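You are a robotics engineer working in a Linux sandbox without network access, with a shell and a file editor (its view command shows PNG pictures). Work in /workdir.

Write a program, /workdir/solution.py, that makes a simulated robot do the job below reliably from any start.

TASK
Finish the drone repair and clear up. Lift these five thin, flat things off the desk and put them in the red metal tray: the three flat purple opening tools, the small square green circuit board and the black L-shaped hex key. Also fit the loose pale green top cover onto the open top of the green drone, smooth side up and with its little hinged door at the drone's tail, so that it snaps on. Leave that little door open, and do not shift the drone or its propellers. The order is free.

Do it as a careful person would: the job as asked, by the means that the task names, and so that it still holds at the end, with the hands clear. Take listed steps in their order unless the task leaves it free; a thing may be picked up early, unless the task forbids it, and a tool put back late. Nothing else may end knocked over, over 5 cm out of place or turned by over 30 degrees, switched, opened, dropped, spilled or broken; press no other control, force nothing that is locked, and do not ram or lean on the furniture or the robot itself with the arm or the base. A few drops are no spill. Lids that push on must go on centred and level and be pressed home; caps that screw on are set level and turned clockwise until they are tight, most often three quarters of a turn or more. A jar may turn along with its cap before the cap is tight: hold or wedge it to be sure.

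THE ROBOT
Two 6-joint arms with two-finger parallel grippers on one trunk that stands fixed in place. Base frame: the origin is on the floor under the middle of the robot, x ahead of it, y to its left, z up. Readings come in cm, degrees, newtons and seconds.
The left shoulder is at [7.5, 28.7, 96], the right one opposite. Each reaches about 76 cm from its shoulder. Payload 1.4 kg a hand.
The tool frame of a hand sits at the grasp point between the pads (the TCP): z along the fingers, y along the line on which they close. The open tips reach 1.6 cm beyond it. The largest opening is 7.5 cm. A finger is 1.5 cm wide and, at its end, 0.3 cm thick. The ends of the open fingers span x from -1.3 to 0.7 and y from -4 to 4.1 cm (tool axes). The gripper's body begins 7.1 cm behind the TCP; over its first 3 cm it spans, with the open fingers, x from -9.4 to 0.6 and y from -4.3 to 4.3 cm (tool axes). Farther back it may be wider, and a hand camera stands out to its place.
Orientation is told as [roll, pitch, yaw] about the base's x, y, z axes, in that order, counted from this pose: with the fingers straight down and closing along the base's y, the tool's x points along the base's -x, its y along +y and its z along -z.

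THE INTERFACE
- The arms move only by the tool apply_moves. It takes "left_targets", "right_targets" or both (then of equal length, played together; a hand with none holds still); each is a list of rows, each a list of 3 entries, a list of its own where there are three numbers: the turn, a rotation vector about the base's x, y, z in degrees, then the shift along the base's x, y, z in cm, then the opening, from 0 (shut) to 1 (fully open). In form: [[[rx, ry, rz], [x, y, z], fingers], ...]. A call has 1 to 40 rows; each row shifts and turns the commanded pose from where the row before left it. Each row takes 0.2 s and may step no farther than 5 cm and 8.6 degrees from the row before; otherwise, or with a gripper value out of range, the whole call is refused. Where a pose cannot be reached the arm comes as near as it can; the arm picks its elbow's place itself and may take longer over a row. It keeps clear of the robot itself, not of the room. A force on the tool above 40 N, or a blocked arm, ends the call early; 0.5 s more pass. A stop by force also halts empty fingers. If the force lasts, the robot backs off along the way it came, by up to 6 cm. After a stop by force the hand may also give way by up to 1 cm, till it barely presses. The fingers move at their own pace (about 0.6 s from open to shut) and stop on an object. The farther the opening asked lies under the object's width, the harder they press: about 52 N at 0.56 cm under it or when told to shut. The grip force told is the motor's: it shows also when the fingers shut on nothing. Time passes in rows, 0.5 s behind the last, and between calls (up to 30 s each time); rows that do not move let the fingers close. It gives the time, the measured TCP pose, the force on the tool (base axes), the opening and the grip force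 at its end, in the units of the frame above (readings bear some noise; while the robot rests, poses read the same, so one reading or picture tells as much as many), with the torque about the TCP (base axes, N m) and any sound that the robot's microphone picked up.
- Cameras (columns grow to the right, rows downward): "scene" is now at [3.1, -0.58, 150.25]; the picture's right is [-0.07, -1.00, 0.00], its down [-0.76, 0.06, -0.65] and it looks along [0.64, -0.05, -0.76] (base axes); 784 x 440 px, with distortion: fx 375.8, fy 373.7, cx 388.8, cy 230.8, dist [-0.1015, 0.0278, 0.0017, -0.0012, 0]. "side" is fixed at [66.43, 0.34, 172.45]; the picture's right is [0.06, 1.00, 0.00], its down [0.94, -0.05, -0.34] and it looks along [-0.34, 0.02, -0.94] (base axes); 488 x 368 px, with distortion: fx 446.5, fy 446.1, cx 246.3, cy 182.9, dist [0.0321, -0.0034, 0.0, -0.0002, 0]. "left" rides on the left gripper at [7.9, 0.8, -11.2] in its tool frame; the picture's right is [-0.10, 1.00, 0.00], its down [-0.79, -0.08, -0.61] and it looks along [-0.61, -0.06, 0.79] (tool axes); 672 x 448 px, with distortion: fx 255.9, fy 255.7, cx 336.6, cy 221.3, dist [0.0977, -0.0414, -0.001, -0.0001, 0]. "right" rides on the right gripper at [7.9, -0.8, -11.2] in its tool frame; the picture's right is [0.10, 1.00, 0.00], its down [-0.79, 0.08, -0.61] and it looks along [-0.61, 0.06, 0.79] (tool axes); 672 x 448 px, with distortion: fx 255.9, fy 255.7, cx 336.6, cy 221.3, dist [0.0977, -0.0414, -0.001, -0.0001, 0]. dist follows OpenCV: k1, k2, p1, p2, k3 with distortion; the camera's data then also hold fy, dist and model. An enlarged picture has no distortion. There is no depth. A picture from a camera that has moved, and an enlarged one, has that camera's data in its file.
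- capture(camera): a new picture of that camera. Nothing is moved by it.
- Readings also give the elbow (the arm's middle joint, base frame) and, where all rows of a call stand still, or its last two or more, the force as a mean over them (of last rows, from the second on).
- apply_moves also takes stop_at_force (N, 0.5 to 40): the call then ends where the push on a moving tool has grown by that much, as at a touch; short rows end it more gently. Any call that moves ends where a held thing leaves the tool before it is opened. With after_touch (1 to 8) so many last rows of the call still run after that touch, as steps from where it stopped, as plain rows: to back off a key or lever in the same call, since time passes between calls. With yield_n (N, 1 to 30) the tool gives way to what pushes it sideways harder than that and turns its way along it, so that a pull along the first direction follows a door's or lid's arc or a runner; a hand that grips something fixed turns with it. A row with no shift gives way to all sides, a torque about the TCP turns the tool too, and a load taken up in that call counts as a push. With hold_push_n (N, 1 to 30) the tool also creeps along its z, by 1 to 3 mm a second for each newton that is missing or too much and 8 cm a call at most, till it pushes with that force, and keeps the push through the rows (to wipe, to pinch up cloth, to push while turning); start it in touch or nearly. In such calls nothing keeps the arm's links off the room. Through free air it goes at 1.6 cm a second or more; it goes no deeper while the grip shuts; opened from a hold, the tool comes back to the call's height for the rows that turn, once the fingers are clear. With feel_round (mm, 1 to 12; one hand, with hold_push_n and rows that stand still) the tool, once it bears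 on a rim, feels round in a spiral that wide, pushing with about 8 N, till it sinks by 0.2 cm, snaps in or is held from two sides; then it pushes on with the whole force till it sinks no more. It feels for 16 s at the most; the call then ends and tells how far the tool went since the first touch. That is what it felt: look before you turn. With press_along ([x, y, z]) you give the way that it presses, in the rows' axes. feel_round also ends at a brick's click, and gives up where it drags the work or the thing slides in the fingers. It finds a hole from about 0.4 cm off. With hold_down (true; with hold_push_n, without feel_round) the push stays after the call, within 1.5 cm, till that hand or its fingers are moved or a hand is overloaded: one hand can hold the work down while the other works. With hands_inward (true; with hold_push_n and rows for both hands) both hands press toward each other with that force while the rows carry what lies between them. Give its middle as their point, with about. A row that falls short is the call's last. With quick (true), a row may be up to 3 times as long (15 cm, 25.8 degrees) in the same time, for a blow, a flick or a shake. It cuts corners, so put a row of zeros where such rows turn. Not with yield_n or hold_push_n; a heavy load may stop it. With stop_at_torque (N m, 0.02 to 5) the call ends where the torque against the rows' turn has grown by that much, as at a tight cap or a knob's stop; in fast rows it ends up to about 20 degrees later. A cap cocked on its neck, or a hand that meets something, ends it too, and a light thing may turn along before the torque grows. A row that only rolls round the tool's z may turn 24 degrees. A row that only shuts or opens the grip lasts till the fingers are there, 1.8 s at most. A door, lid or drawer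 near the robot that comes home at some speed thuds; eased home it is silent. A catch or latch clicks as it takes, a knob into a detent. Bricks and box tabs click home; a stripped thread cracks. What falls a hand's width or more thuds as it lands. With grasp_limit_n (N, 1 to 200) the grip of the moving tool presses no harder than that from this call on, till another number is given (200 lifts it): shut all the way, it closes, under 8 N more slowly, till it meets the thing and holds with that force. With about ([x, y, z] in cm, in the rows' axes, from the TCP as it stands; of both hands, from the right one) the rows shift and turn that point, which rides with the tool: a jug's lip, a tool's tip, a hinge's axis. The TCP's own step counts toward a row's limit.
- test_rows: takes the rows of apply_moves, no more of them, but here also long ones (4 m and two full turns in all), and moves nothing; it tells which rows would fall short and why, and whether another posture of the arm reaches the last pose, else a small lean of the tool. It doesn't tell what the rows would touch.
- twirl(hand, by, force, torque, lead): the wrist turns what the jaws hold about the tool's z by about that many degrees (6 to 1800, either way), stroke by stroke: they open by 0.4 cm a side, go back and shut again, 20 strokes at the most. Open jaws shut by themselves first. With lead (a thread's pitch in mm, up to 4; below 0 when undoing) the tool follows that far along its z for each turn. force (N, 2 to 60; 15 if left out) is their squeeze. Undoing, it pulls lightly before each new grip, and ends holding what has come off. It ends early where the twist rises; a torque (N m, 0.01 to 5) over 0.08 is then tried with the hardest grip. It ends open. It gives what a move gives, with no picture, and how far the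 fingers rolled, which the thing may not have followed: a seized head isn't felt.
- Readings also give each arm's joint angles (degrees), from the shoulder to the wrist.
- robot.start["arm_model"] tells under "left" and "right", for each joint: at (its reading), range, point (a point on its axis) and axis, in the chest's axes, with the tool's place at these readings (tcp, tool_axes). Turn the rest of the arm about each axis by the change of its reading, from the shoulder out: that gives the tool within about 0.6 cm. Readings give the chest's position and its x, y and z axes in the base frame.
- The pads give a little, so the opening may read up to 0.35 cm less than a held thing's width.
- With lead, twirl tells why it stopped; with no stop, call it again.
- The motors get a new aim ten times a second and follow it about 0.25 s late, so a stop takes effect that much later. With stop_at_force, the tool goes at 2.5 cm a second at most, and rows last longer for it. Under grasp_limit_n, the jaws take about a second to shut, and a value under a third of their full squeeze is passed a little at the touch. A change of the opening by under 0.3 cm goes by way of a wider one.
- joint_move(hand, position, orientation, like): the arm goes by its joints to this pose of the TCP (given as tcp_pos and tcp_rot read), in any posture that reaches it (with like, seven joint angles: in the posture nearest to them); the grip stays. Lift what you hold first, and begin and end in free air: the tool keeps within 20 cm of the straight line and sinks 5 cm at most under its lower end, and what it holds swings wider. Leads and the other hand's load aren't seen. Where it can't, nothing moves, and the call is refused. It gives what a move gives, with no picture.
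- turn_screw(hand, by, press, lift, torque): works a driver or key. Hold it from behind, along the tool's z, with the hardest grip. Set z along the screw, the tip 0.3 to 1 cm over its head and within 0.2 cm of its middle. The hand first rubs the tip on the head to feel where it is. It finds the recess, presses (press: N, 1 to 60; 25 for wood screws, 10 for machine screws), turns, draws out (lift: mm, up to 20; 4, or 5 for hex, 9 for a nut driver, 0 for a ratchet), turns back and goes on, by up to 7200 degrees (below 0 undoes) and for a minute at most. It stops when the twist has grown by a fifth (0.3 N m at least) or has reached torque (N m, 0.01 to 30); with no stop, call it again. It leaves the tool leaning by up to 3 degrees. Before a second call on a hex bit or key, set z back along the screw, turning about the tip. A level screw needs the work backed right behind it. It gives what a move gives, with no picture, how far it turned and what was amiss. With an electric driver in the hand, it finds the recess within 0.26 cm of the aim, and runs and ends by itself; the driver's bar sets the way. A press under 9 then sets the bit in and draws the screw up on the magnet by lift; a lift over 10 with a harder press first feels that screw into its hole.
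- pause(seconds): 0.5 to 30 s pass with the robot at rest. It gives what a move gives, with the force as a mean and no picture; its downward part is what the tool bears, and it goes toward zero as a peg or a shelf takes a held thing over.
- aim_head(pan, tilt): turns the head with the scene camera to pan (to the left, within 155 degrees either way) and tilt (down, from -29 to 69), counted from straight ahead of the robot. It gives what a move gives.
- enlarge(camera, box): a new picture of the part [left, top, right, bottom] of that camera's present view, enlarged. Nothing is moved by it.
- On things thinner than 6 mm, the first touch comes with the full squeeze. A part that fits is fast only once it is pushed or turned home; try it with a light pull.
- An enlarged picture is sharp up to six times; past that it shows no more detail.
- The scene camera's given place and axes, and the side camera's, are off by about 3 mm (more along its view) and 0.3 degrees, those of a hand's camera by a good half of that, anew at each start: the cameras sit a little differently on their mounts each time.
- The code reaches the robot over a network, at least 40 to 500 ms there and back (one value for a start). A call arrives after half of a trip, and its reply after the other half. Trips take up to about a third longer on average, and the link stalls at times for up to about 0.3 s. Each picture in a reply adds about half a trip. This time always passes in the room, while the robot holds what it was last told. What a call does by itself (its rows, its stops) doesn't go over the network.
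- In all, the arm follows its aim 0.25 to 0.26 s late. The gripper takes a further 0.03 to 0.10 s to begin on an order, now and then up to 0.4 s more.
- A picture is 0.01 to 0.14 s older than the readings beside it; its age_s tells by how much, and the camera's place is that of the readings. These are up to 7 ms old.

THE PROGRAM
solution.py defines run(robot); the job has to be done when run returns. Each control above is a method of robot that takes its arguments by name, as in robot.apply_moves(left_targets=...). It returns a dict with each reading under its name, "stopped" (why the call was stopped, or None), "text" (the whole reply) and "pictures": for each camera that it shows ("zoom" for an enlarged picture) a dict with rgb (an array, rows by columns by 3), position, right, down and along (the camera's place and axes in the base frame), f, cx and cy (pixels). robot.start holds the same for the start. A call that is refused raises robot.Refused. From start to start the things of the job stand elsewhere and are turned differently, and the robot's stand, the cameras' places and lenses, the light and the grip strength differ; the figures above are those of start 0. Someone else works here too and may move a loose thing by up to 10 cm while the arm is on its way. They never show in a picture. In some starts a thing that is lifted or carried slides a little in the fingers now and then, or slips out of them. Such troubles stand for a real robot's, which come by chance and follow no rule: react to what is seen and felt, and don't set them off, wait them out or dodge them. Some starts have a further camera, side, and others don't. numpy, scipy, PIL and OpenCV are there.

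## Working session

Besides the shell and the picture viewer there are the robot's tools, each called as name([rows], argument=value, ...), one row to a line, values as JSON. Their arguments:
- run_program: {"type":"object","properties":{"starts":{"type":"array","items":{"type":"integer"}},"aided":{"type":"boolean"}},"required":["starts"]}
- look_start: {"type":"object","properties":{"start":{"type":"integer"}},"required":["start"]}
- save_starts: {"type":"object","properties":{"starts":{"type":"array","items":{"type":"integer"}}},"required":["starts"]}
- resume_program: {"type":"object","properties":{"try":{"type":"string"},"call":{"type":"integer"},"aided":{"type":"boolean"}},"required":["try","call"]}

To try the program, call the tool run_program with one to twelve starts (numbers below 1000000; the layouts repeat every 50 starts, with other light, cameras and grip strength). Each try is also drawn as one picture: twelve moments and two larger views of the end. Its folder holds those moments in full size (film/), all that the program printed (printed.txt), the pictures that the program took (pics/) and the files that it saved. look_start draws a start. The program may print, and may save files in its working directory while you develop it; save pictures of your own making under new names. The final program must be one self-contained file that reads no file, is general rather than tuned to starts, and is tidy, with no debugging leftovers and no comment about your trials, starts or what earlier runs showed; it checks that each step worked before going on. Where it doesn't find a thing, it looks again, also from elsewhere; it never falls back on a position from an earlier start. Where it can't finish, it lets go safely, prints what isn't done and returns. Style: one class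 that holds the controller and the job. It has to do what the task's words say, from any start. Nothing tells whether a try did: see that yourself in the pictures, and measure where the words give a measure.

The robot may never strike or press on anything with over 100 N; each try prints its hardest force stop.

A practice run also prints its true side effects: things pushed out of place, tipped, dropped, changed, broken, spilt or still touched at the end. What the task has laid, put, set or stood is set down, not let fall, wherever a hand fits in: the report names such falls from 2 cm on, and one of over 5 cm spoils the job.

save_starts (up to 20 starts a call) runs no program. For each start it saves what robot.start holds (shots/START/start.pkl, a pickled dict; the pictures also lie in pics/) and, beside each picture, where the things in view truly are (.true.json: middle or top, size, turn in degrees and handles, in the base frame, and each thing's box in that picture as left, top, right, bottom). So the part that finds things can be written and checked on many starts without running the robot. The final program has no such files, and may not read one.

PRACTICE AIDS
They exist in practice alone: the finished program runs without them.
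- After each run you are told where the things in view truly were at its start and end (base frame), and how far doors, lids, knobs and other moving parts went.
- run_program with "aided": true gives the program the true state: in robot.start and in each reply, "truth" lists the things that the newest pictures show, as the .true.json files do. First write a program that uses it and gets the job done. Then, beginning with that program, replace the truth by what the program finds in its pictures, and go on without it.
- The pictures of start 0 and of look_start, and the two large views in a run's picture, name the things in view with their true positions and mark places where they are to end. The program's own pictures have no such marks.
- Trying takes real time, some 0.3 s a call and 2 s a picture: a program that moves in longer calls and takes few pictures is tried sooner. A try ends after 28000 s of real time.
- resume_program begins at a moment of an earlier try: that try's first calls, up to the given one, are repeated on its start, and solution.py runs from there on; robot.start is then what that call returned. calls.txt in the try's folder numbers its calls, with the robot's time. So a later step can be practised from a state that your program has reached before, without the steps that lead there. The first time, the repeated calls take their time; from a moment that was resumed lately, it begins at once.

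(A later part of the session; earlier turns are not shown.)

run_program(starts=[101,112,117,120,78,82,86,89])

```text
start 101: the program ran to its end; ended at 697 s after 361 calls; force stops 0; side effects: none; picture: runs/047_start101/film.png
truly, at the start (base frame, cm): hex key middle [32.8, -14.0, 75.2], turned -81.0 degrees; red battery tray top [41.5, 2.1, 75.2], turned 90.0 degrees; wide opening wedge middle [38.7, -6.0, 75.2], turned 90.0 degrees; pry tool middle [50.7, -6.4, 75.2], turned 92.0 degrees; steel case opener middle [50.8, -18.3, 75.2], turned 100.0 degrees; spare motor board middle [43.9, -26.3, 75.1], turned -38.0 degrees; camera drone middle [44.0, 14.2, 77.1], turned 75.0 degrees; front left second propeller blade middle [39.8, 8.8, 80.4], turned to 1.0 degrees (shut 0.0, open 360.0); front left first propeller blade middle [39.5, 7.9, 80.2], turned to 0.6 degrees (shut 0.0, open 360.0); front left motor middle [37.8, 6.4, 79.7], turned to -0.1 degrees (shut 0.0, open 360.0); front left drone arm middle [38.6, 7.6, 78.3], turned to 0.0 degrees (shut 0.0, open 100.0); drone camera middle [37.7, 15.3, 77.2], turned to 0.0 degrees (shut 0.0, open -85.0); front right first propeller blade middle [39.2, 23.7, 80.1], turned to -1.0 degrees (shut 0.0, open 360.0); front right motor middle [41.8, 23.6, 79.5], turned to 0.1 degrees (shut 0.0, open 360.0); front right drone arm middle [41.9, 22.1, 78.1], turned to 0.1 degrees (shut 0.0, open 100.0); red battery tray middle [41.5, 2.1, 76.7], turned 90.0 degrees
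truly, at the end (base frame, cm): hex key middle [41.3, 1.5, 75.4], turned -160.0 degrees; red battery tray top [41.5, 2.1, 75.2], turned 90.0 degrees; wide opening wedge middle [42.1, 0.6, 75.3], turned 95.0 degrees; pry tool middle [41.6, 3.1, 75.9], turned 81.0 degrees; steel case opener middle [40.8, 2.2, 76.1], turned -171.0 degrees; spare motor board middle [43.1, 1.9, 76.2], turned -173.0 degrees; camera drone middle [44.1, 14.1, 77.1], turned 74.0 degrees; front right second propeller blade middle [42.1, 26.8, 80.0], turned to 1.6 degrees (shut 0.0, open 360.0); front right first propeller blade middle [39.4, 23.7, 80.1], turned to -0.9 degrees (shut 0.0, open 360.0); screw of the front right second propeller blade middle [41.5, 24.2, 80.2], turned 71.0 degrees; screw of the front right first propeller blade middle [41.9, 23.4, 80.2], turned 71.0 degrees; front right motor middle [42.0, 23.6, 79.5], turned to 0.2 degrees (shut 0.0, open 360.0); front right drone arm middle [42.1, 22.1, 78.1], turned to 0.1 degrees (shut 0.0, open 100.0); drone camera middle [37.8, 15.3, 77.2], turned to 0.1 degrees (shut 0.0, open -85.0); drone top cover middle [43.3, 14.0, 79.0], turned 75.0 degrees; rear right first propeller blade middle [51.8, 21.7, 77.9], turned to -0.6 degrees (shut 0.0, open 360.0)
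truly, parts that move: front left second propeller blade turns from 0 (shut) to 360 (open) degrees: 1 at the start, 1 to 1.1 on the way, 1.1 at the end; front left first propeller blade turns from 0 (shut) to 360 (open) degrees: 0.6 at the start, 0.6 to 0.7 on the way, 0.7 at the end; front left motor turns from 0 (shut) to 360 (open) degrees: -0.1 at the start, -0.1 to 0 on the way, 0 at the end; front left drone arm turns from 0 (shut) to 100 (open) degrees: 0 at the start, 0 to 0.3 on the way, -0 at the end; drone camera turns from 0 (shut) to -85 (open) degrees: 0 at the start, 0 to 0.1 on the way, 0.1 at the end; front right first propeller blade turns from 0 (shut) to 360 (open) degrees: -1 at the start, -1.1 to -0.9 on the way, -0.9 at the end; front right motor turns from 0 (shut) to 360 (open) degrees: 0.1 at the start, 0.1 to 0.2 on the way, 0.2 at the end; front right drone arm turns from 0 (shut) to 100 (open) degrees: 0.1 at the start, 0 to 0.1 on the way, 0.1 at the end
Setback: the cover has not snapped on
Done: the five things are in the tray and the cover is on the drone.
snapped True t 692.9 cpu 183

start 112: the program ran to its end; ended at 556 s after 258 calls; force stops 0; side effects: none; picture: runs/047_start112/film.png
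truly, at the start (base frame, cm): hex key middle [42.1, -15.6, 75.2], turned -9.0 degrees; red battery tray top [47.2, 2.9, 75.2], turned -159.0 degrees; wide opening wedge middle [43.7, -6.0, 75.2], turned 90.0 degrees; pry tool middle [57.4, -14.1, 75.2], turned 171.0 degrees; steel case opener middle [53.9, -18.1, 75.2], turned 13.0 degrees; spare motor board middle [53.9, -32.4, 75.1], turned 160.0 degrees; camera drone middle [40.1, 19.2, 77.0], turned -97.0 degrees; rear right second propeller blade middle [30.5, 7.7, 78.0], turned to -0.0 degrees (shut 0.0, open 360.0); rear right motor middle [31.0, 11.0, 77.4], turned to 0.0 degrees (shut 0.0, open 360.0); rear right first propeller blade middle [33.7, 10.6, 78.0], turned to 0.0 degrees (shut 0.0, open 360.0); rear right drone arm middle [32.5, 13.0, 76.5], turned to 0.0 degrees (shut 0.0, open 100.0); front right second propeller blade middle [43.9, 7.1, 80.1], turned to -0.0 degrees (shut 0.0, open 360.0); front right motor middle [43.7, 10.2, 79.5], turned to 0.0 degrees (shut 0.0, open 360.0); front right drone arm middle [43.3, 11.7, 78.1], turned to 0.0 degrees (shut 0.0, open 100.0); front right first propeller blade middle [46.2, 10.5, 80.1], turned to -0.0 degrees (shut 0.0, open 360.0); chipped propeller blade middle [30.9, 26.4, 78.1], turned to -0.0 degrees (shut 0.0, open 360.0)
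truly, at the end (base frame, cm): hex key middle [45.4, 2.7, 75.4], turned 59.0 degrees; red battery tray top [47.2, 2.9, 75.2], turned -159.0 degrees; wide opening wedge middle [46.0, 6.7, 75.8], turned -56.0 degrees; pry tool middle [49.4, 2.8, 75.7], turned -138.0 degrees; steel case opener middle [45.2, 0.7, 75.8], turned 38.0 degrees; spare motor board middle [49.1, 2.0, 75.9], turned -67.0 degrees; camera drone middle [40.0, 19.2, 77.0], turned -97.0 degrees; chipped propeller blade middle [30.8, 26.3, 78.1], turned to -0.0 degrees (shut 0.0, open 360.0); rear left first propeller blade middle [32.8, 26.4, 78.0], turned to 0.2 degrees (shut 0.0, open 360.0); rear left drone arm middle [33.3, 27.0, 76.5], turned to 0.0 degrees (shut 0.0, open 100.0); battery door middle [33.9, 20.0, 79.5], turned to 0.1 degrees (shut 75.0, open 0.0); screw of the front left first propeller blade middle [45.3, 28.2, 80.1], turned -100.0 degrees; front left first propeller blade middle [43.6, 26.1, 80.0], turned to 0.2 degrees (shut 0.0, open 360.0); front left second propeller blade middle [43.4, 25.2, 80.2], turned to 0.1 degrees (shut 0.0, open 360.0); front left motor middle [45.0, 27.8, 79.5], turned to 0.0 degrees (shut 0.0, open 360.0); screw of the front left second propeller blade middle [45.4, 27.3, 80.3], turned -100.0 degrees
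truly, parts that move: rear right second propeller blade turns from 0 (shut) to 360 (open) degrees: -0 at the start, -0 to -0 on the way, -0 at the end; rear right motor turns from 0 (shut) to 360 (open) degrees: 0 at the start, 0 to 0 on the way, 0 at the end; rear right first propeller blade turns from 0 (shut) to 360 (open) degrees: 0 at the start, 0 to 0 on the way, 0 at the end; rear right drone arm turns from 0 (shut) to 100 (open) degrees: 0 at the start, 0 to 0 on the way, 0 at the end; front right second propeller blade turns from 0 (shut) to 360 (open) degrees: -0 at the start, -0 to -0 on the way, -0 at the end; front right motor turns from 0 (shut) to 360 (open) degrees: 0 at the start, 0 to 0 on the way, 0 at the end; front right drone arm turns from 0 (shut) to 100 (open) degrees: 0 at the start, 0 to 0 on the way, 0 at the end; front right first propeller blade turns from 0 (shut) to 360 (open) degrees: -0 at the start, -0 to -0 on the way, -0 at the end
Done: the five things are in the tray and the cover is on the drone.
snapped True t 555.9 cpu 174

start 117: the program ran to its end; ended at 568 s after 250 calls; force stops 0; side effects: none; picture: runs/047_start117/film.png
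truly, at the start (base frame, cm): hex key middle [39.0, -23.0, 75.2], turned 90.0 degrees; red battery tray top [52.2, -6.9, 75.2], turned 8.0 degrees; wide opening wedge middle [43.7, -16.0, 75.2], turned 90.0 degrees; pry tool middle [55.4, -16.9, 75.2], turned -94.0 degrees; steel case opener middle [41.0, -34.3, 75.2], turned 173.0 degrees; spare motor board middle [49.5, -32.7, 75.1], turned -149.0 degrees; camera drone middle [39.2, 9.5, 77.0], turned -176.0 degrees; front right second propeller blade middle [28.0, 3.4, 80.1], turned to -0.0 degrees (shut 0.0, open 360.0); front right first propeller blade middle [31.8, 1.8, 80.1], turned to -0.0 degrees (shut 0.0, open 360.0); front right motor middle [31.0, 4.2, 79.5], turned to 0.0 degrees (shut 0.0, open 360.0); front right drone arm middle [32.4, 4.9, 78.1], turned to 0.0 degrees (shut 0.0, open 100.0); rear right first propeller blade middle [29.5, 14.1, 78.0], turned to 0.0 degrees (shut 0.0, open 360.0); rear right second propeller blade middle [26.0, 16.7, 78.0], turned to -0.0 degrees (shut 0.0, open 360.0); rear right motor middle [29.3, 16.8, 77.4], turned to 0.0 degrees (shut 0.0, open 360.0); rear right drone arm middle [31.5, 15.8, 76.5], turned to 0.0 degrees (shut 0.0, open 100.0); drone camera middle [40.2, 3.1, 77.1], turned to 0.0 degrees (shut 0.0, open -85.0)
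truly, at the end (base frame, cm): hex key middle [53.0, -7.0, 75.4], turned -90.0 degrees; red battery tray top [52.2, -6.9, 75.2], turned 8.0 degrees; wide opening wedge middle [53.0, -9.8, 75.7], turned 135.0 degrees; pry tool middle [52.9, -7.4, 75.7], turned -44.0 degrees; steel case opener middle [52.2, -4.8, 75.8], turned 129.0 degrees; spare motor board middle [52.4, -8.6, 76.1], turned 0.0 degrees; camera drone middle [39.3, 9.6, 77.0], turned -176.0 degrees; rear right second propeller blade middle [26.1, 16.9, 78.0], turned to 0.6 degrees (shut 0.0, open 360.0); rear right motor middle [29.4, 17.0, 77.4], turned to -0.0 degrees (shut 0.0, open 360.0); rear right first propeller blade middle [29.6, 14.3, 78.0], turned to 0.0 degrees (shut 0.0, open 360.0); rear right drone arm middle [31.6, 16.0, 76.5], turned to 0.0 degrees (shut 0.0, open 100.0); battery door middle [38.9, 15.8, 79.5], turned to 0.1 degrees (shut 75.0, open 0.0); chipped propeller blade middle [44.6, 20.0, 78.1], turned to 0.6 degrees (shut 0.0, open 360.0); rear left first propeller blade middle [45.0, 18.1, 78.0], turned to 0.6 degrees (shut 0.0, open 360.0); screw of the chipped propeller blade middle [47.1, 19.2, 78.2], turned -179.0 degrees
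truly, parts that move: front right second propeller blade turns from 0 (shut) to 360 (open) degrees: -0 at the start, -0 to -0 on the way, -0 at the end; front right first propeller blade turns from 0 (shut) to 360 (open) degrees: -0 at the start, -0 to -0 on the way, -0 at the end; front right motor turns from 0 (shut) to 360 (open) degrees: 0 at the start, 0 to 0 on the way, 0 at the end; front right drone arm turns from 0 (shut) to 100 (open) degrees: 0 at the start, 0 to 0.1 on the way, 0 at the end; rear right first propeller blade turns from 0 (shut) to 360 (open) degrees: 0 at the start, 0 to 0 on the way, 0 at the end; rear right second propeller blade turns from 0 (shut) to 360 (open) degrees: -0 at the start, -0 to 0.6 on the way, 0.6 at the end; rear right motor turns from 0 (shut) to 360 (open) degrees: 0 at the start, 0 to 0 on the way, -0 at the end; rear right drone arm turns from 0 (shut) to 100 (open) degrees: 0 at the start, 0 to 0 on the way, 0 at the end
Setback: the right arm stopped in row 17 (right hand): the held thing left the tool; the commanded pose is now the measured one
Done: the five things are in the tray and the cover is on the drone.
snapped True t 561.4 cpu 178

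start 120: the program ran to its end; ended at 496 s after 284 calls; force stops 0; side effects: none; picture: runs/047_start120/film.png
truly, at the start (base frame, cm): hex key middle [43.6, -26.7, 75.2], turned 79.0 degrees; red battery tray top [56.4, -0.6, 75.2], turned 78.0 degrees; wide opening wedge middle [51.0, -15.6, 75.2], turned -28.0 degrees; pry tool middle [59.7, -17.8, 75.2], turned -106.0 degrees; steel case opener middle [61.8, -25.9, 75.2], turned 134.0 degrees; spare motor board middle [42.5, -35.8, 75.1], turned 104.0 degrees; camera drone middle [44.7, 16.7, 77.0], turned 89.0 degrees; front left motor middle [40.6, 7.6, 79.5], turned to -0.0 degrees (shut 0.0, open 360.0); front left first propeller blade middle [41.9, 9.4, 80.0], turned to 0.0 degrees (shut 0.0, open 360.0); front left second propeller blade middle [42.0, 10.4, 80.2], turned to 0.0 degrees (shut 0.0, open 360.0); front left drone arm middle [41.1, 8.9, 78.1], turned to 0.0 degrees (shut 0.0, open 100.0); drone camera middle [38.3, 16.2, 77.1], turned to 0.0 degrees (shut 0.0, open -85.0); front right first propeller blade middle [37.7, 24.7, 80.1], turned to -0.0 degrees (shut 0.0, open 360.0); front right motor middle [40.2, 25.2, 79.5], turned to 0.0 degrees (shut 0.0, open 360.0); front right drone arm middle [40.7, 23.9, 78.1], turned to 0.0 degrees (shut 0.0, open 100.0); front right second propeller blade middle [39.6, 28.3, 80.1], turned to -0.0 degrees (shut 0.0, open 360.0)
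truly, at the end (base frame, cm): hex key middle [56.6, -0.7, 75.4], turned -167.0 degrees; red battery tray top [56.4, -0.6, 75.2], turned 78.0 degrees; wide opening wedge middle [57.8, -0.8, 75.4], turned -71.0 degrees; pry tool middle [55.9, 2.5, 75.4], turned -88.0 degrees; steel case opener middle [55.3, -0.1, 75.8], turned 100.0 degrees; spare motor board middle [56.3, -0.2, 76.1], turned 127.0 degrees; camera drone middle [44.7, 16.6, 77.0], turned 89.0 degrees; front right second propeller blade middle [39.6, 28.3, 80.1], turned to -0.0 degrees (shut 0.0, open 360.0); front right first propeller blade middle [37.7, 24.6, 80.1], turned to -0.0 degrees (shut 0.0, open 360.0); screw of the front right second propeller blade middle [39.6, 25.7, 80.2], turned 86.0 degrees; screw of the front right first propeller blade middle [40.2, 25.0, 80.2], turned 86.0 degrees; front right motor middle [40.2, 25.2, 79.5], turned to 0.0 degrees (shut 0.0, open 360.0); front right drone arm middle [40.7, 23.8, 78.1], turned to 0.0 degrees (shut 0.0, open 100.0); drone camera middle [38.3, 16.2, 77.1], turned to 0.0 degrees (shut 0.0, open -85.0); rear right first propeller blade middle [50.2, 25.9, 78.0], turned to -0.0 degrees (shut 0.0, open 360.0); rear right second propeller blade middle [53.0, 29.2, 78.0], turned to 0.0 degrees (shut 0.0, open 360.0)
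truly, parts that move: front left motor turns from 0 (shut) to 360 (open) degrees: -0 at the start, -0 to -0 on the way, 0 at the end; front left first propeller blade turns from 0 (shut) to 360 (open) degrees: 0 at the start, 0 to 0 on the way, 0 at the end; front left second propeller blade turns from 0 (shut) to 360 (open) degrees: 0 at the start, 0 to 0 on the way, 0 at the end; front left drone arm turns from 0 (shut) to 100 (open) degrees: 0 at the start, 0 to 0 on the way, 0 at the end; drone camera turns from 0 (shut) to -85 (open) degrees: 0 at the start, 0 to 0 on the way, 0 at the end; front right first propeller blade turns from 0 (shut) to 360 (open) degrees: -0 at the start, -0 to -0 on the way, -0 at the end; front right motor turns from 0 (shut) to 360 (open) degrees: 0 at the start, 0 to 0 on the way, 0 at the end; front right drone arm turns from 0 (shut) to 100 (open) degrees: 0 at the start, 0 to 0 on the way, 0 at the end
Setback: the cover is no longer where it was
Done: the five things are in the tray and the cover is on the drone.
snapped True t 494.6 cpu 178

start 78: the program ran to its end; ended at 565 s after 276 calls; force stops 0; side effects: none; picture: runs/047_start78/film.png
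truly, at the start (base frame, cm): hex key middle [44.9, -14.9, 75.2], turned -170.0 degrees; red battery tray top [49.2, -2.5, 75.2], turned 163.0 degrees; wide opening wedge middle [46.0, -10.9, 75.2], turned 88.0 degrees; pry tool middle [57.8, -19.2, 75.2], turned -161.0 degrees; steel case opener middle [53.0, -30.8, 75.2], turned -24.0 degrees; spare motor board middle [42.3, -29.0, 75.1], turned 19.0 degrees; camera drone middle [44.5, 14.9, 77.0], turned -103.0 degrees; rear right second propeller blade middle [33.7, 4.5, 78.0], turned to -0.0 degrees (shut 0.0, open 360.0); rear right motor middle [34.6, 7.7, 77.4], turned to 0.0 degrees (shut 0.0, open 360.0); rear right first propeller blade middle [37.2, 7.0, 78.0], turned to 0.0 degrees (shut 0.0, open 360.0); rear right drone arm middle [36.2, 9.5, 76.5], turned to 0.0 degrees (shut 0.0, open 100.0); front right second propeller blade middle [47.0, 2.4, 80.1], turned to -0.0 degrees (shut 0.0, open 360.0); front right motor middle [47.1, 5.6, 79.5], turned to 0.0 degrees (shut 0.0, open 360.0); front right drone arm middle [46.9, 7.0, 78.1], turned to 0.0 degrees (shut 0.0, open 100.0); chipped propeller blade middle [36.1, 23.0, 78.1], turned to -0.0 degrees (shut 0.0, open 360.0); front right first propeller blade middle [49.7, 5.6, 80.1], turned to -0.0 degrees (shut 0.0, open 360.0)
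truly, at the end (base frame, cm): hex key middle [52.3, -3.2, 75.4], turned -118.0 degrees; red battery tray top [49.2, -2.5, 75.2], turned 163.0 degrees; wide opening wedge middle [47.7, -2.3, 76.1], turned 173.0 degrees; pry tool middle [50.8, 1.9, 75.7], turned -109.0 degrees; steel case opener middle [48.3, -3.3, 75.6], turned -124.0 degrees; spare motor board middle [46.7, -2.3, 75.7], turned 73.0 degrees; camera drone middle [44.6, 14.9, 77.0], turned -103.0 degrees; chipped propeller blade middle [36.2, 23.1, 78.1], turned to -0.0 degrees (shut 0.0, open 360.0); rear left first propeller blade middle [38.2, 22.8, 78.0], turned to -0.1 degrees (shut 0.0, open 360.0); rear left drone arm middle [38.8, 23.4, 76.5], turned to 0.0 degrees (shut 0.0, open 100.0); battery door middle [38.6, 16.4, 79.5], turned to 0.1 degrees (shut 75.0, open 0.0); front left first propeller blade middle [49.0, 21.4, 80.0], turned to -0.1 degrees (shut 0.0, open 360.0); screw of the front left first propeller blade middle [50.8, 23.3, 80.1], turned -107.0 degrees; front left second propeller blade middle [48.6, 20.5, 80.2], turned to -0.1 degrees (shut 0.0, open 360.0); front left motor middle [50.6, 22.9, 79.5], turned to -0.0 degrees (shut 0.0, open 360.0); screw of the front left second propeller blade middle [50.8, 22.3, 80.3], turned -107.0 degrees
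truly, parts that move: rear right second propeller blade turns from 0 (shut) to 360 (open) degrees: -0 at the start, -0 to -0 on the way, -0 at the end; rear right motor turns from 0 (shut) to 360 (open) degrees: 0 at the start, 0 to 0 on the way, 0 at the end; rear right first propeller blade turns from 0 (shut) to 360 (open) degrees: 0 at the start, 0 to 0 on the way, 0 at the end; rear right drone arm turns from 0 (shut) to 100 (open) degrees: 0 at the start, 0 to 0 on the way, 0 at the end; front right second propeller blade turns from 0 (shut) to 360 (open) degrees: -0 at the start, -0.3 to -0 on the way, -0.3 at the end; front right motor turns from 0 (shut) to 360 (open) degrees: 0 at the start, 0 to 0 on the way, 0 at the end; front right drone arm turns from 0 (shut) to 100 (open) degrees: 0 at the start, 0 to 0 on the way, 0 at the end; chipped propeller blade turns from 0 (shut) to 360 (open) degrees: -0 at the start, -0 to -0 on the way, -0 at the end
Setback: the way leads out of the arm's reach
Setback: the right arm stopped in row 25 (right hand): the held thing left the tool; the commanded pose is now the measured one
Done: the five things are in the tray and the cover is on the drone.
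snapped True t 565.4 cpu 206

start 82: the program ran to its end; ended at 953 s after 384 calls; force stops 0; side effects: hex key on the floor; hex key was dropped, not set down; spare motor board was let fall 3 cm into its place; picture: runs/047_start82/film.png
truly, at the start (base frame, cm): hex key middle [37.8, -12.6, 75.2], turned -107.0 degrees; red battery tray top [51.5, 5.9, 75.2], turned -159.0 degrees; wide opening wedge middle [54.5, -8.6, 75.2], turned -131.0 degrees; pry tool middle [51.7, -14.6, 75.2], turned 86.0 degrees; steel case opener middle [50.3, -28.8, 75.2], turned 62.0 degrees; spare motor board middle [37.2, -30.3, 75.1], turned -91.0 degrees; camera drone middle [48.5, 20.6, 77.1], turned -99.0 degrees; rear right second propeller blade middle [38.4, 9.5, 78.2], turned to -0.2 degrees (shut 0.0, open 360.0); rear right motor middle [39.0, 12.7, 77.5], turned to -0.0 degrees (shut 0.0, open 360.0); rear right first propeller blade middle [41.7, 12.3, 78.2], turned to 0.5 degrees (shut 0.0, open 360.0); rear right drone arm middle [40.6, 14.6, 76.6], turned to -0.0 degrees (shut 0.0, open 100.0); front right second propeller blade middle [51.8, 8.4, 80.4], turned to -0.4 degrees (shut 0.0, open 360.0); front right motor middle [51.7, 11.5, 79.7], turned to 0.1 degrees (shut 0.0, open 360.0); chipped propeller blade middle [39.5, 28.2, 78.0], turned to -0.2 degrees (shut 0.0, open 360.0); front right drone arm middle [51.3, 12.9, 78.3], turned to 0.0 degrees (shut 0.0, open 100.0); rear left first propeller blade middle [41.5, 28.1, 77.9], turned to 0.1 degrees (shut 0.0, open 360.0)
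truly, at the end (base frame, cm): hex key middle [27.3, -10.0, 0.2], turned -88.0 degrees; red battery tray top [51.5, 5.9, 75.2], turned -159.0 degrees; wide opening wedge middle [53.3, 2.5, 75.3], turned -82.0 degrees; pry tool middle [53.0, 3.4, 75.7], turned -35.0 degrees; steel case opener middle [51.8, 3.1, 75.9], turned 110.0 degrees; spare motor board middle [51.2, 2.4, 76.2], turned -76.0 degrees; camera drone middle [48.4, 20.6, 77.1], turned -99.0 degrees; screw of the chipped propeller blade middle [40.8, 30.5, 78.0], turned -102.0 degrees; screw of the rear left first propeller blade middle [41.7, 31.0, 78.0], turned -102.0 degrees; chipped propeller blade middle [39.5, 28.2, 78.0], turned to 0.3 degrees (shut 0.0, open 360.0); rear left motor middle [41.0, 30.8, 77.3], turned to 0.4 degrees (shut 0.0, open 360.0); rear left first propeller blade middle [41.5, 28.1, 77.9], turned to 0.8 degrees (shut 0.0, open 360.0); rear left drone arm middle [42.0, 28.7, 76.4], turned to 0.0 degrees (shut 0.0, open 100.0); battery door middle [42.3, 21.7, 79.5], turned to 0.1 degrees (shut 75.0, open 0.0); front left first propeller blade middle [52.3, 27.4, 80.0], turned to 0.4 degrees (shut 0.0, open 360.0); front left second propeller blade middle [52.0, 26.5, 80.2], turned to 0.2 degrees (shut 0.0, open 360.0)
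truly, parts that move: rear right second propeller blade turns from 0 (shut) to 360 (open) degrees: -0.2 at the start, -0.2 to 0.3 on the way, 0.3 at the end; rear right motor turns from 0 (shut) to 360 (open) degrees: -0 at the start, -0 to -0 on the way, -0 at the end; rear right first propeller blade turns from 0 (shut) to 360 (open) degrees: 0.5 at the start, 0.5 to 0.5 on the way, 0.5 at the end; rear right drone arm turns from 0 (shut) to 100 (open) degrees: -0 at the start, -0 to -0 on the way, -0 at the end; front right second propeller blade turns from 0 (shut) to 360 (open) degrees: -0.4 at the start, -0.4 to 0.3 on the way, 0.3 at the end; front right motor turns from 0 (shut) to 360 (open) degrees: 0.1 at the start, 0.1 to 0.3 on the way, 0.3 at the end; chipped propeller blade turns from 0 (shut) to 360 (open) degrees: -0.2 at the start, -0.2 to 0.3 on the way, 0.3 at the end; front right drone arm turns from 0 (shut) to 100 (open) degrees: 0 at the start, 0 to 1.2 on the way, 0.1 at the end
Setback: the right arm stopped in row 1 (right hand): the held thing left the tool; the commanded pose is now the measured one
Setback: the hex key is nowhere to be seen
Setback: the fingers missed the wedge
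Setback: the hex key is nowhere to be seen
Done: the five things are in the tray and the cover is on the drone.
snapped True t 952.7 cpu 336

start 86: the program ran to its end; ended at 1229 s after 726 calls; force stops 1, the hardest at 40 N; side effects: none; picture: runs/047_start86/film.png
truly, at the start (base frame, cm): hex key middle [33.1, -23.9, 75.2], turned -108.0 degrees; red battery tray top [47.5, -1.0, 75.2], turned -92.0 degrees; wide opening wedge middle [32.8, -0.7, 75.2], turned 36.0 degrees; pry tool middle [49.8, -12.2, 75.2], turned -48.0 degrees; steel case opener middle [44.8, -32.1, 75.2], turned 120.0 degrees; spare motor board middle [34.6, -39.8, 75.1], turned 69.0 degrees; camera drone middle [41.3, 14.2, 77.0], turned 96.0 degrees; front left second propeller blade middle [39.3, 7.6, 80.2], turned to 0.0 degrees (shut 0.0, open 360.0); front left first propeller blade middle [39.3, 6.7, 80.0], turned to 0.0 degrees (shut 0.0, open 360.0); front left motor middle [38.2, 4.7, 79.5], turned to -0.0 degrees (shut 0.0, open 360.0); front right first propeller blade middle [33.4, 21.4, 80.1], turned to -0.0 degrees (shut 0.0, open 360.0); drone camera middle [35.0, 13.0, 77.1], turned to 0.0 degrees (shut 0.0, open -85.0); front left drone arm middle [38.6, 6.1, 78.1], turned to 0.0 degrees (shut 0.0, open 100.0); front right motor middle [35.9, 22.2, 79.5], turned to 0.0 degrees (shut 0.0, open 360.0); front right drone arm middle [36.6, 20.9, 78.1], turned to 0.0 degrees (shut 0.0, open 100.0); front right second propeller blade middle [34.9, 25.2, 80.1], turned to -0.0 degrees (shut 0.0, open 360.0)
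truly, at the end (base frame, cm): hex key middle [47.6, -0.1, 75.4], turned -45.0 degrees; red battery tray top [47.5, -1.0, 75.2], turned -92.0 degrees; wide opening wedge middle [45.3, 1.3, 75.8], turned -53.0 degrees; pry tool middle [47.6, 1.2, 75.7], turned -56.0 degrees; steel case opener middle [48.3, -0.6, 76.0], turned -153.0 degrees; spare motor board middle [45.1, -3.1, 75.9], turned -169.0 degrees; camera drone middle [38.7, 14.7, 77.0], turned 97.0 degrees; front right second propeller blade middle [31.7, 25.5, 80.1], turned to 2.2 degrees (shut 0.0, open 360.0); screw of the front right second propeller blade middle [32.3, 22.9, 80.2], turned 98.0 degrees; front right first propeller blade middle [30.7, 21.6, 80.1], turned to -1.5 degrees (shut 0.0, open 360.0); screw of the front right first propeller blade middle [33.1, 22.4, 80.2], turned 98.0 degrees; front right motor middle [33.0, 22.6, 79.5], turned to 4.5 degrees (shut 0.0, open 360.0); front right drone arm middle [33.8, 21.3, 78.1], turned to 0.0 degrees (shut 0.0, open 100.0); rear right second propeller blade middle [45.7, 28.2, 78.0], turned to -8.0 degrees (shut 0.0, open 360.0); rear right first propeller blade middle [42.8, 24.6, 78.0], turned to 2.1 degrees (shut 0.0, open 360.0); screw of the rear right second propeller blade middle [45.1, 25.5, 78.1], turned 93.0 degrees
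truly, parts that move: front left second propeller blade turns from 0 (shut) to 360 (open) degrees: 0 at the start, -6.5 to 0 on the way, -5.8 at the end; front left first propeller blade turns from 0 (shut) to 360 (open) degrees: 0 at the start, -5.8 to 0 on the way, -5.4 at the end; front left motor turns from 0 (shut) to 360 (open) degrees: -0 at the start, -6 to -0 on the way, -5.9 at the end; front right first propeller blade turns from 0 (shut) to 360 (open) degrees: -0 at the start, -2.4 to 0.5 on the way, -1.5 at the end; drone camera turns from 0 (shut) to -85 (open) degrees: 0 at the start, 0 to 0.6 on the way, 0.6 at the end; front left drone arm turns from 0 (shut) to 100 (open) degrees: 0 at the start, 0 to 0.2 on the way, 0 at the end; front right motor turns from 0 (shut) to 360 (open) degrees: 0 at the start, 0 to 4.5 on the way, 4.5 at the end; front right drone arm turns from 0 (shut) to 100 (open) degrees: 0 at the start, 0 to 0.1 on the way, 0 at the end
Setback: the right arm stopped in row 1 (right hand): the force on the tool passed its limit at 40 N (the readings are from after the stop); the commanded pose is now the measured one
Setback: the cover has not snapped on
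Setback: the cover has not snapped on
Setback: the drone is no longer where it was
Setback: the cover has not snapped on
Setback: the drone came up with its cover
Done: the five things are in the tray and the cover is on the drone.
snapped True t 1227.0 cpu 354

start 89: the program ran to its end; ended at 499 s after 275 calls; force stops 0; side effects: none; picture: runs/047_start89/film.png
truly, at the start (base frame, cm): hex key middle [45.5, -22.8, 75.2], turned -98.0 degrees; red battery tray top [51.5, 2.2, 75.2], turned 90.0 degrees; wide opening wedge middle [61.2, 4.2, 75.2], turned 4.0 degrees; pry tool middle [57.9, -11.7, 75.2], turned 111.0 degrees; steel case opener middle [42.6, -12.8, 75.2], turned 10.0 degrees; spare motor board middle [59.5, -20.1, 75.1], turned -106.0 degrees; camera drone middle [47.8, 17.7, 77.0], turned 132.0 degrees; front right first propeller blade middle [37.2, 18.9, 80.1], turned to -0.0 degrees (shut 0.0, open 360.0); front right second propeller blade middle [36.2, 22.9, 80.1], turned to -0.0 degrees (shut 0.0, open 360.0); front right motor middle [38.7, 21.0, 79.5], turned to 0.0 degrees (shut 0.0, open 360.0); front right drone arm middle [40.0, 20.3, 78.1], turned to 0.0 degrees (shut 0.0, open 100.0); drone camera middle [43.4, 13.0, 77.1], turned to 0.0 degrees (shut 0.0, open -85.0); front left second propeller blade middle [50.0, 11.2, 80.2], turned to 0.0 degrees (shut 0.0, open 360.0); front left first propeller blade middle [50.6, 10.4, 80.0], turned to 0.0 degrees (shut 0.0, open 360.0); rear right first propeller blade middle [45.6, 28.2, 78.0], turned to 0.0 degrees (shut 0.0, open 360.0); front left motor middle [50.9, 8.2, 79.5], turned to -0.0 degrees (shut 0.0, open 360.0)
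truly, at the end (base frame, cm): hex key middle [49.5, 3.5, 75.4], turned 20.0 degrees; red battery tray top [51.5, 2.2, 75.2], turned 90.0 degrees; wide opening wedge middle [50.6, 5.0, 76.0], turned -65.0 degrees; pry tool middle [51.4, 0.5, 75.4], turned 102.0 degrees; steel case opener middle [50.0, 2.3, 75.8], turned 159.0 degrees; spare motor board middle [54.3, 1.7, 75.7], turned -97.0 degrees; camera drone middle [47.8, 17.7, 77.0], turned 132.0 degrees; front right second propeller blade middle [36.2, 22.8, 80.1], turned to -0.2 degrees (shut 0.0, open 360.0); rear right second propeller blade middle [45.5, 32.6, 78.0], turned to -0.0 degrees (shut 0.0, open 360.0); screw of the front right second propeller blade middle [37.9, 20.9, 80.2], turned 128.0 degrees; screw of the front right first propeller blade middle [38.9, 20.8, 80.2], turned 128.0 degrees; front right motor middle [38.7, 20.9, 79.5], turned to -0.0 degrees (shut 0.0, open 360.0); front right first propeller blade middle [37.2, 18.8, 80.1], turned to -0.0 degrees (shut 0.0, open 360.0); screw of the rear right second propeller blade middle [46.9, 30.2, 78.1], turned 128.0 degrees; rear right first propeller blade middle [45.6, 28.2, 78.0], turned to -0.0 degrees (shut 0.0, open 360.0); screw of the rear right first propeller blade middle [47.7, 29.9, 78.1], turned 128.0 degrees
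truly, parts that move: front right first propeller blade turns from 0 (shut) to 360 (open) degrees: -0 at the start, -0 to -0 on the way, -0 at the end; front right second propeller blade turns from 0 (shut) to 360 (open) degrees: -0 at the start, -0.2 to -0 on the way, -0.2 at the end; front right motor turns from 0 (shut) to 360 (open) degrees: 0 at the start, 0 to 0 on the way, -0 at the end; front right drone arm turns from 0 (shut) to 100 (open) degrees: 0 at the start, 0 to 0 on the way, 0 at the end; drone camera turns from 0 (shut) to -85 (open) degrees: 0 at the start, 0 to 0 on the way, 0 at the end; front left second propeller blade turns from 0 (shut) to 360 (open) degrees: 0 at the start, -0.1 to 0 on the way, -0.1 at the end; front left first propeller blade turns from 0 (shut) to 360 (open) degrees: 0 at the start, -0.1 to 0 on the way, -0.1 at the end; rear right first propeller blade turns from 0 (shut) to 360 (open) degrees: 0 at the start, 0 to 0 on the way, -0 at the end
Setback: the right hand has fallen short
Done: the five things are in the tray and the cover is on the drone.
snapped True t 498.1 cpu 180
```

```bash
cd /workdir && head -c 200 solution.py | head -3; sed -n 1,32p runs/047_start82/log.txt | cut -c1-210; echo ...; grep -n "hex key" runs/047_start82/log.txt | sed -n 8,70p | cut -c1-150
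```

```text
"""Fit the top cover on the drone and clear five flat things from the desk into the red tray.

The head camera maps the desk. The hands find their true pose on that map by the
   9 L00 stock tray 0.75 [51.22 5.85 74.99 | 0.3 -0.0 110.6]
   9 L00 stock drone 0.96 [48.31 20.50 74.99 | -0.2 0.2 -6.4]
   9 L00 stock wedge 0.97 [54.06 -8.68 75.00 | 0.0 0.0 -45.7]
   9 L00 stock board 0.97 [36.93 -30.11 75.00 | 0.0 0.0 -0.9]
   9 L00 stock pry tool 0.96 [51.41 -14.50 75.00 | 0.0 0.0 0.0]
   9 L00 stock case opener 0.96 [49.96 -28.77 75.00 | 0.0 0.0 150.0]
   9 L00 stock cover 0.87 [46.94 34.96 75.00 | 0.0 -0.1 -87.5]
   9 L00 stock hex key 0.79 [36.24 -12.07 75.00 | 0.0 0.0 -107.2]
  42 L01 plan hex key right 36.43 -11.43 75.22 h73 t30 s0 op2.3 cost 2.6/5.0 -> 49.23 6.61 76.36 h75 t40 s-0
  48 L02 spot hex key 0.83 [36.17 -12.09 75.00 | 0.0 0.0 -107.6]
  57 L03 spot hex key 0.89 [36.17 -12.06 75.00 | 0.0 0.0 -107.3]
  64 L03 touch hex key [35.90 -12.18 76.62 | 179.5 30.0 -107.3] F [-7.3, -5.3, 16.1]
  67 L03 shut hex key 0.50 [36.44 -11.99 76.60 | -179.5 31.1 -106.9] F [-5.1, -4.5, 13.4]
  67 L04 hold hex key 0.95 [-0.37 0.01 -0.01 | 0.0 -0.0 -0.2]
  73 L05 hold hex key 0.80 [0.03 0.01 0.00 | 0.0 -0.0 -0.9]
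  78 L05 EVENT thud stopped in row 1 (right hand): the held thing left the tool; the commanded pose is now the measured one 40.02 -11.10 82.21 h74 t31 s-1
  78 L05 SETBACK the right arm stopped in row 1 (right hand): the held thing left the tool; the commanded pose is now the measured one
  85 L05 stock tray 0.75 [51.22 5.86 74.99 | 0.3 -0.0 110.6]
  85 L05 stock drone 0.97 [48.31 20.50 74.99 | -0.1 0.3 -6.4]
  85 L05 stock wedge 0.97 [54.05 -8.69 75.00 | 0.0 0.0 -45.7]
  85 L05 stock board 0.97 [36.93 -30.11 75.00 | 0.0 0.0 -0.9]
  85 L05 stock pry tool 0.96 [51.40 -14.50 75.00 | 0.0 0.0 0.0]
  85 L05 stock case opener 0.96 [49.97 -28.76 75.00 | 0.0 0.0 150.2]
  85 L05 stock cover 0.84 [46.93 34.96 75.00 | 0.0 -0.1 -87.5]
  85 L05 stock hex key 0.46 [69.21 55.15 75.00 | 0.0 0.0 -174.2]
 115 L06 search hex key 0.34 [61.31 23.47 75.00 | 180.0 0.0 -95.2]
 115 L06 in tray hex key 0.49 [56.57 10.50 75.20 | 0.0 0.0 142.9]
 120 L07 UNLOCATED 32
 122 L07 search hex key 0.52 [55.87 16.64 75.00 | -180.0 0.0 85.2]
 122 L07 in tray hex key 0.49 [47.50 12.48 75.20 | 0.0 0.0 -9.0]
 129 L08 search hex key 0.01 [60.76 -37.50 75.00 | 0.0 0.0 -10.0]
 129 L08 in tray hex key 0.54 [56.49 12.89 75.20 | 0.0 0.0 167.3]
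...
15:  73 L05 hold hex key 0.80 [0.03 0.01 0.00 | 0.0 -0.0 -0.9]
25:  85 L05 stock hex key 0.46 [69.21 55.15 75.00 | 0.0 0.0 -174.2]
26: 115 L06 search hex key 0.34 [61.31 23.47 75.00 | 180.0 0.0 -95.2]
27: 115 L06 in tray hex key 0.49 [56.57 10.50 75.20 | 0.0 0.0 142.9]
29: 122 L07 search hex key 0.52 [55.87 16.64 75.00 | -180.0 0.0 85.2]
30: 122 L07 in tray hex key 0.49 [47.50 12.48 75.20 | 0.0 0.0 -9.0]
31: 129 L08 search hex key 0.01 [60.76 -37.50 75.00 | 0.0 0.0 -10.0]
32: 129 L08 in tray hex key 0.54 [56.49 12.89 75.20 | 0.0 0.0 167.3]
33: 136 L09 search hex key 0.05 [61.77 -32.41 75.00 | 180.0 0.0 -3.7]
34: 136 L09 in tray hex key 0 None
35: 146 L10 search hex key 0.19 [29.93 -27.08 75.00 | 180.0 0.0 37.1]
36: 146 L10 in tray hex key 0 None
37: 161 L12 search hex key 0.32 [56.92 25.40 75.00 | 0.0 0.0 96.2]
38: 161 L12 in tray hex key 0.01 [52.98 0.23 75.20 | 180.0 0.0 -119.7]
39: 168 L13 search hex key 0.14 [30.87 29.47 75.00 | 180.0 0.0 -17.6]
40: 168 L13 in tray hex key 0.01 [53.68 2.11 75.20 | 180.0 0.0 -82.9]
41: 178 L14 search hex key 0.38 [46.15 23.87 75.00 | 180.0 0.0 163.4]
42: 178 L14 in tray hex key 0.27 [58.60 10.36 75.20 | 0.0 0.0 156.2]
43: 190 L15 search hex key 0 None
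44: 190 L15 in tray hex key 0 None
45: 197 L16 search hex key 0 None
46: 197 L16 in tray hex key 0 None
47: 207 L17 search hex key 0 None
48: 207 L17 in tray hex key 0 None
49: 218 L18 search hex key 0.09 [65.33 24.84 75.00 | 0.0 0.0 179.3]
50: 218 L18 in tray hex key 0 None
51: 226 L19 search hex key 0.18 [46.10 31.41 75.00 | 0.0 0.0 -179.9]
52: 226 L19 in tray hex key 0 None
53: 236 L20 search hex key 0.14 [57.39 33.11 75.00 | 0.0 0.0 -124.1]
54: 236 L20 in tray hex key 0 None
55: 251 L21 search hex key 0.14 [43.83 17.29 75.00 | -180.0 0.0 -142.1]
56: 251 L21 in tray hex key 0.21 [60.08 8.50 75.20 | 0.0 0.0 120.1]
57: 259 L22 search hex key 0.08 [62.08 9.39 75.00 | 0.0 0.0 89.7]
58: 259 L22 in tray hex key 0.45 [56.48 8.74 75.20 | 0.0 0.0 124.6]
59: 270 L23 search hex key 0.19 [33.31 16.22 75.00 | 0.0 0.0 -33.9]
60: 270 L23 in tray hex key 0.13 [56.02 9.51 75.20 | 0.0 0.0 144.4]
61: 270 L23 SETBACK the hex key is nowhere to be seen
69: 281 L23 stock hex key 0.46 [69.24 55.14 75.00 | 0.0 0.0 -174.6]
83: 345 L25 stock hex key 0.46 [69.28 55.12 75.00 | 0.0 0.0 -175.8]
159: 719 L63 search hex key 0.40 [60.06 23.65 75.00 | 180.0 0.0 -84.7]
160: 719 L63 in tray hex key 0.56 [56.26 10.62 75.95 | 0.0 0.0 149.8]
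162: 727 L64 search hex key 0.46 [56.47 16.34 75.00 | -180.0 0.0 93.0]
163: 727 L64 in tray hex key 0.56 [47.97 14.78 75.95 | 180.0 0.0 -20.9]
164: 733 L65 search hex key 0.00 [61.34 -35.31 75.00 | 180.0 0.0 -6.6]
165: 733 L65 in tray hex key 0.59 [47.78 14.14 75.95 | 180.0 0.0 -22.8]
166: 740 L66 search hex key 0 None
167: 740 L66 in tray hex key 0 None
168: 750 L67 search hex key 0.16 [35.73 -20.71 75.00 | 0.0 0.0 -133.2]
169: 750 L67 in tray hex key 0 None
170: 762 L68 search hex key 0.32 [52.88 24.98 75.00 | 180.0 0.0 95.9]
171: 762 L68 in tray hex key 0.46 [53.82 0.97 75.95 | 180.0 0.0 -162.4]
172: 771 L69 search hex key 0.20 [39.82 25.60 75.00 | 0.0 0.0 147.4]
173: 771 L69 in tray hex key 0.45 [48.51 4.42 75.95 | 0.0 0.0 -84.1]
174: 781 L70 search hex key 0.27 [41.86 32.01 75.00 | 180.0 0.0 -65.3]
175: 781 L70 in tray hex key 0.26 [56.30 7.02 75.95 | 180.0 0.0 150.4]
176: 792 L71 search hex key 0 None
177: 792 L71 in tray hex key 0 None
178: 799 L72 search hex key 0 None
179: 799 L72 in tray hex key 0 None
180: 808 L73 search hex key 0 None
181: 808 L73 in tray hex key 0 None
182: 818 L74 search hex key 0.15 [60.30 28.20 75.00 | 0.0 0.0 180.0]
183: 818 L74 in tray hex key 0 None
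```

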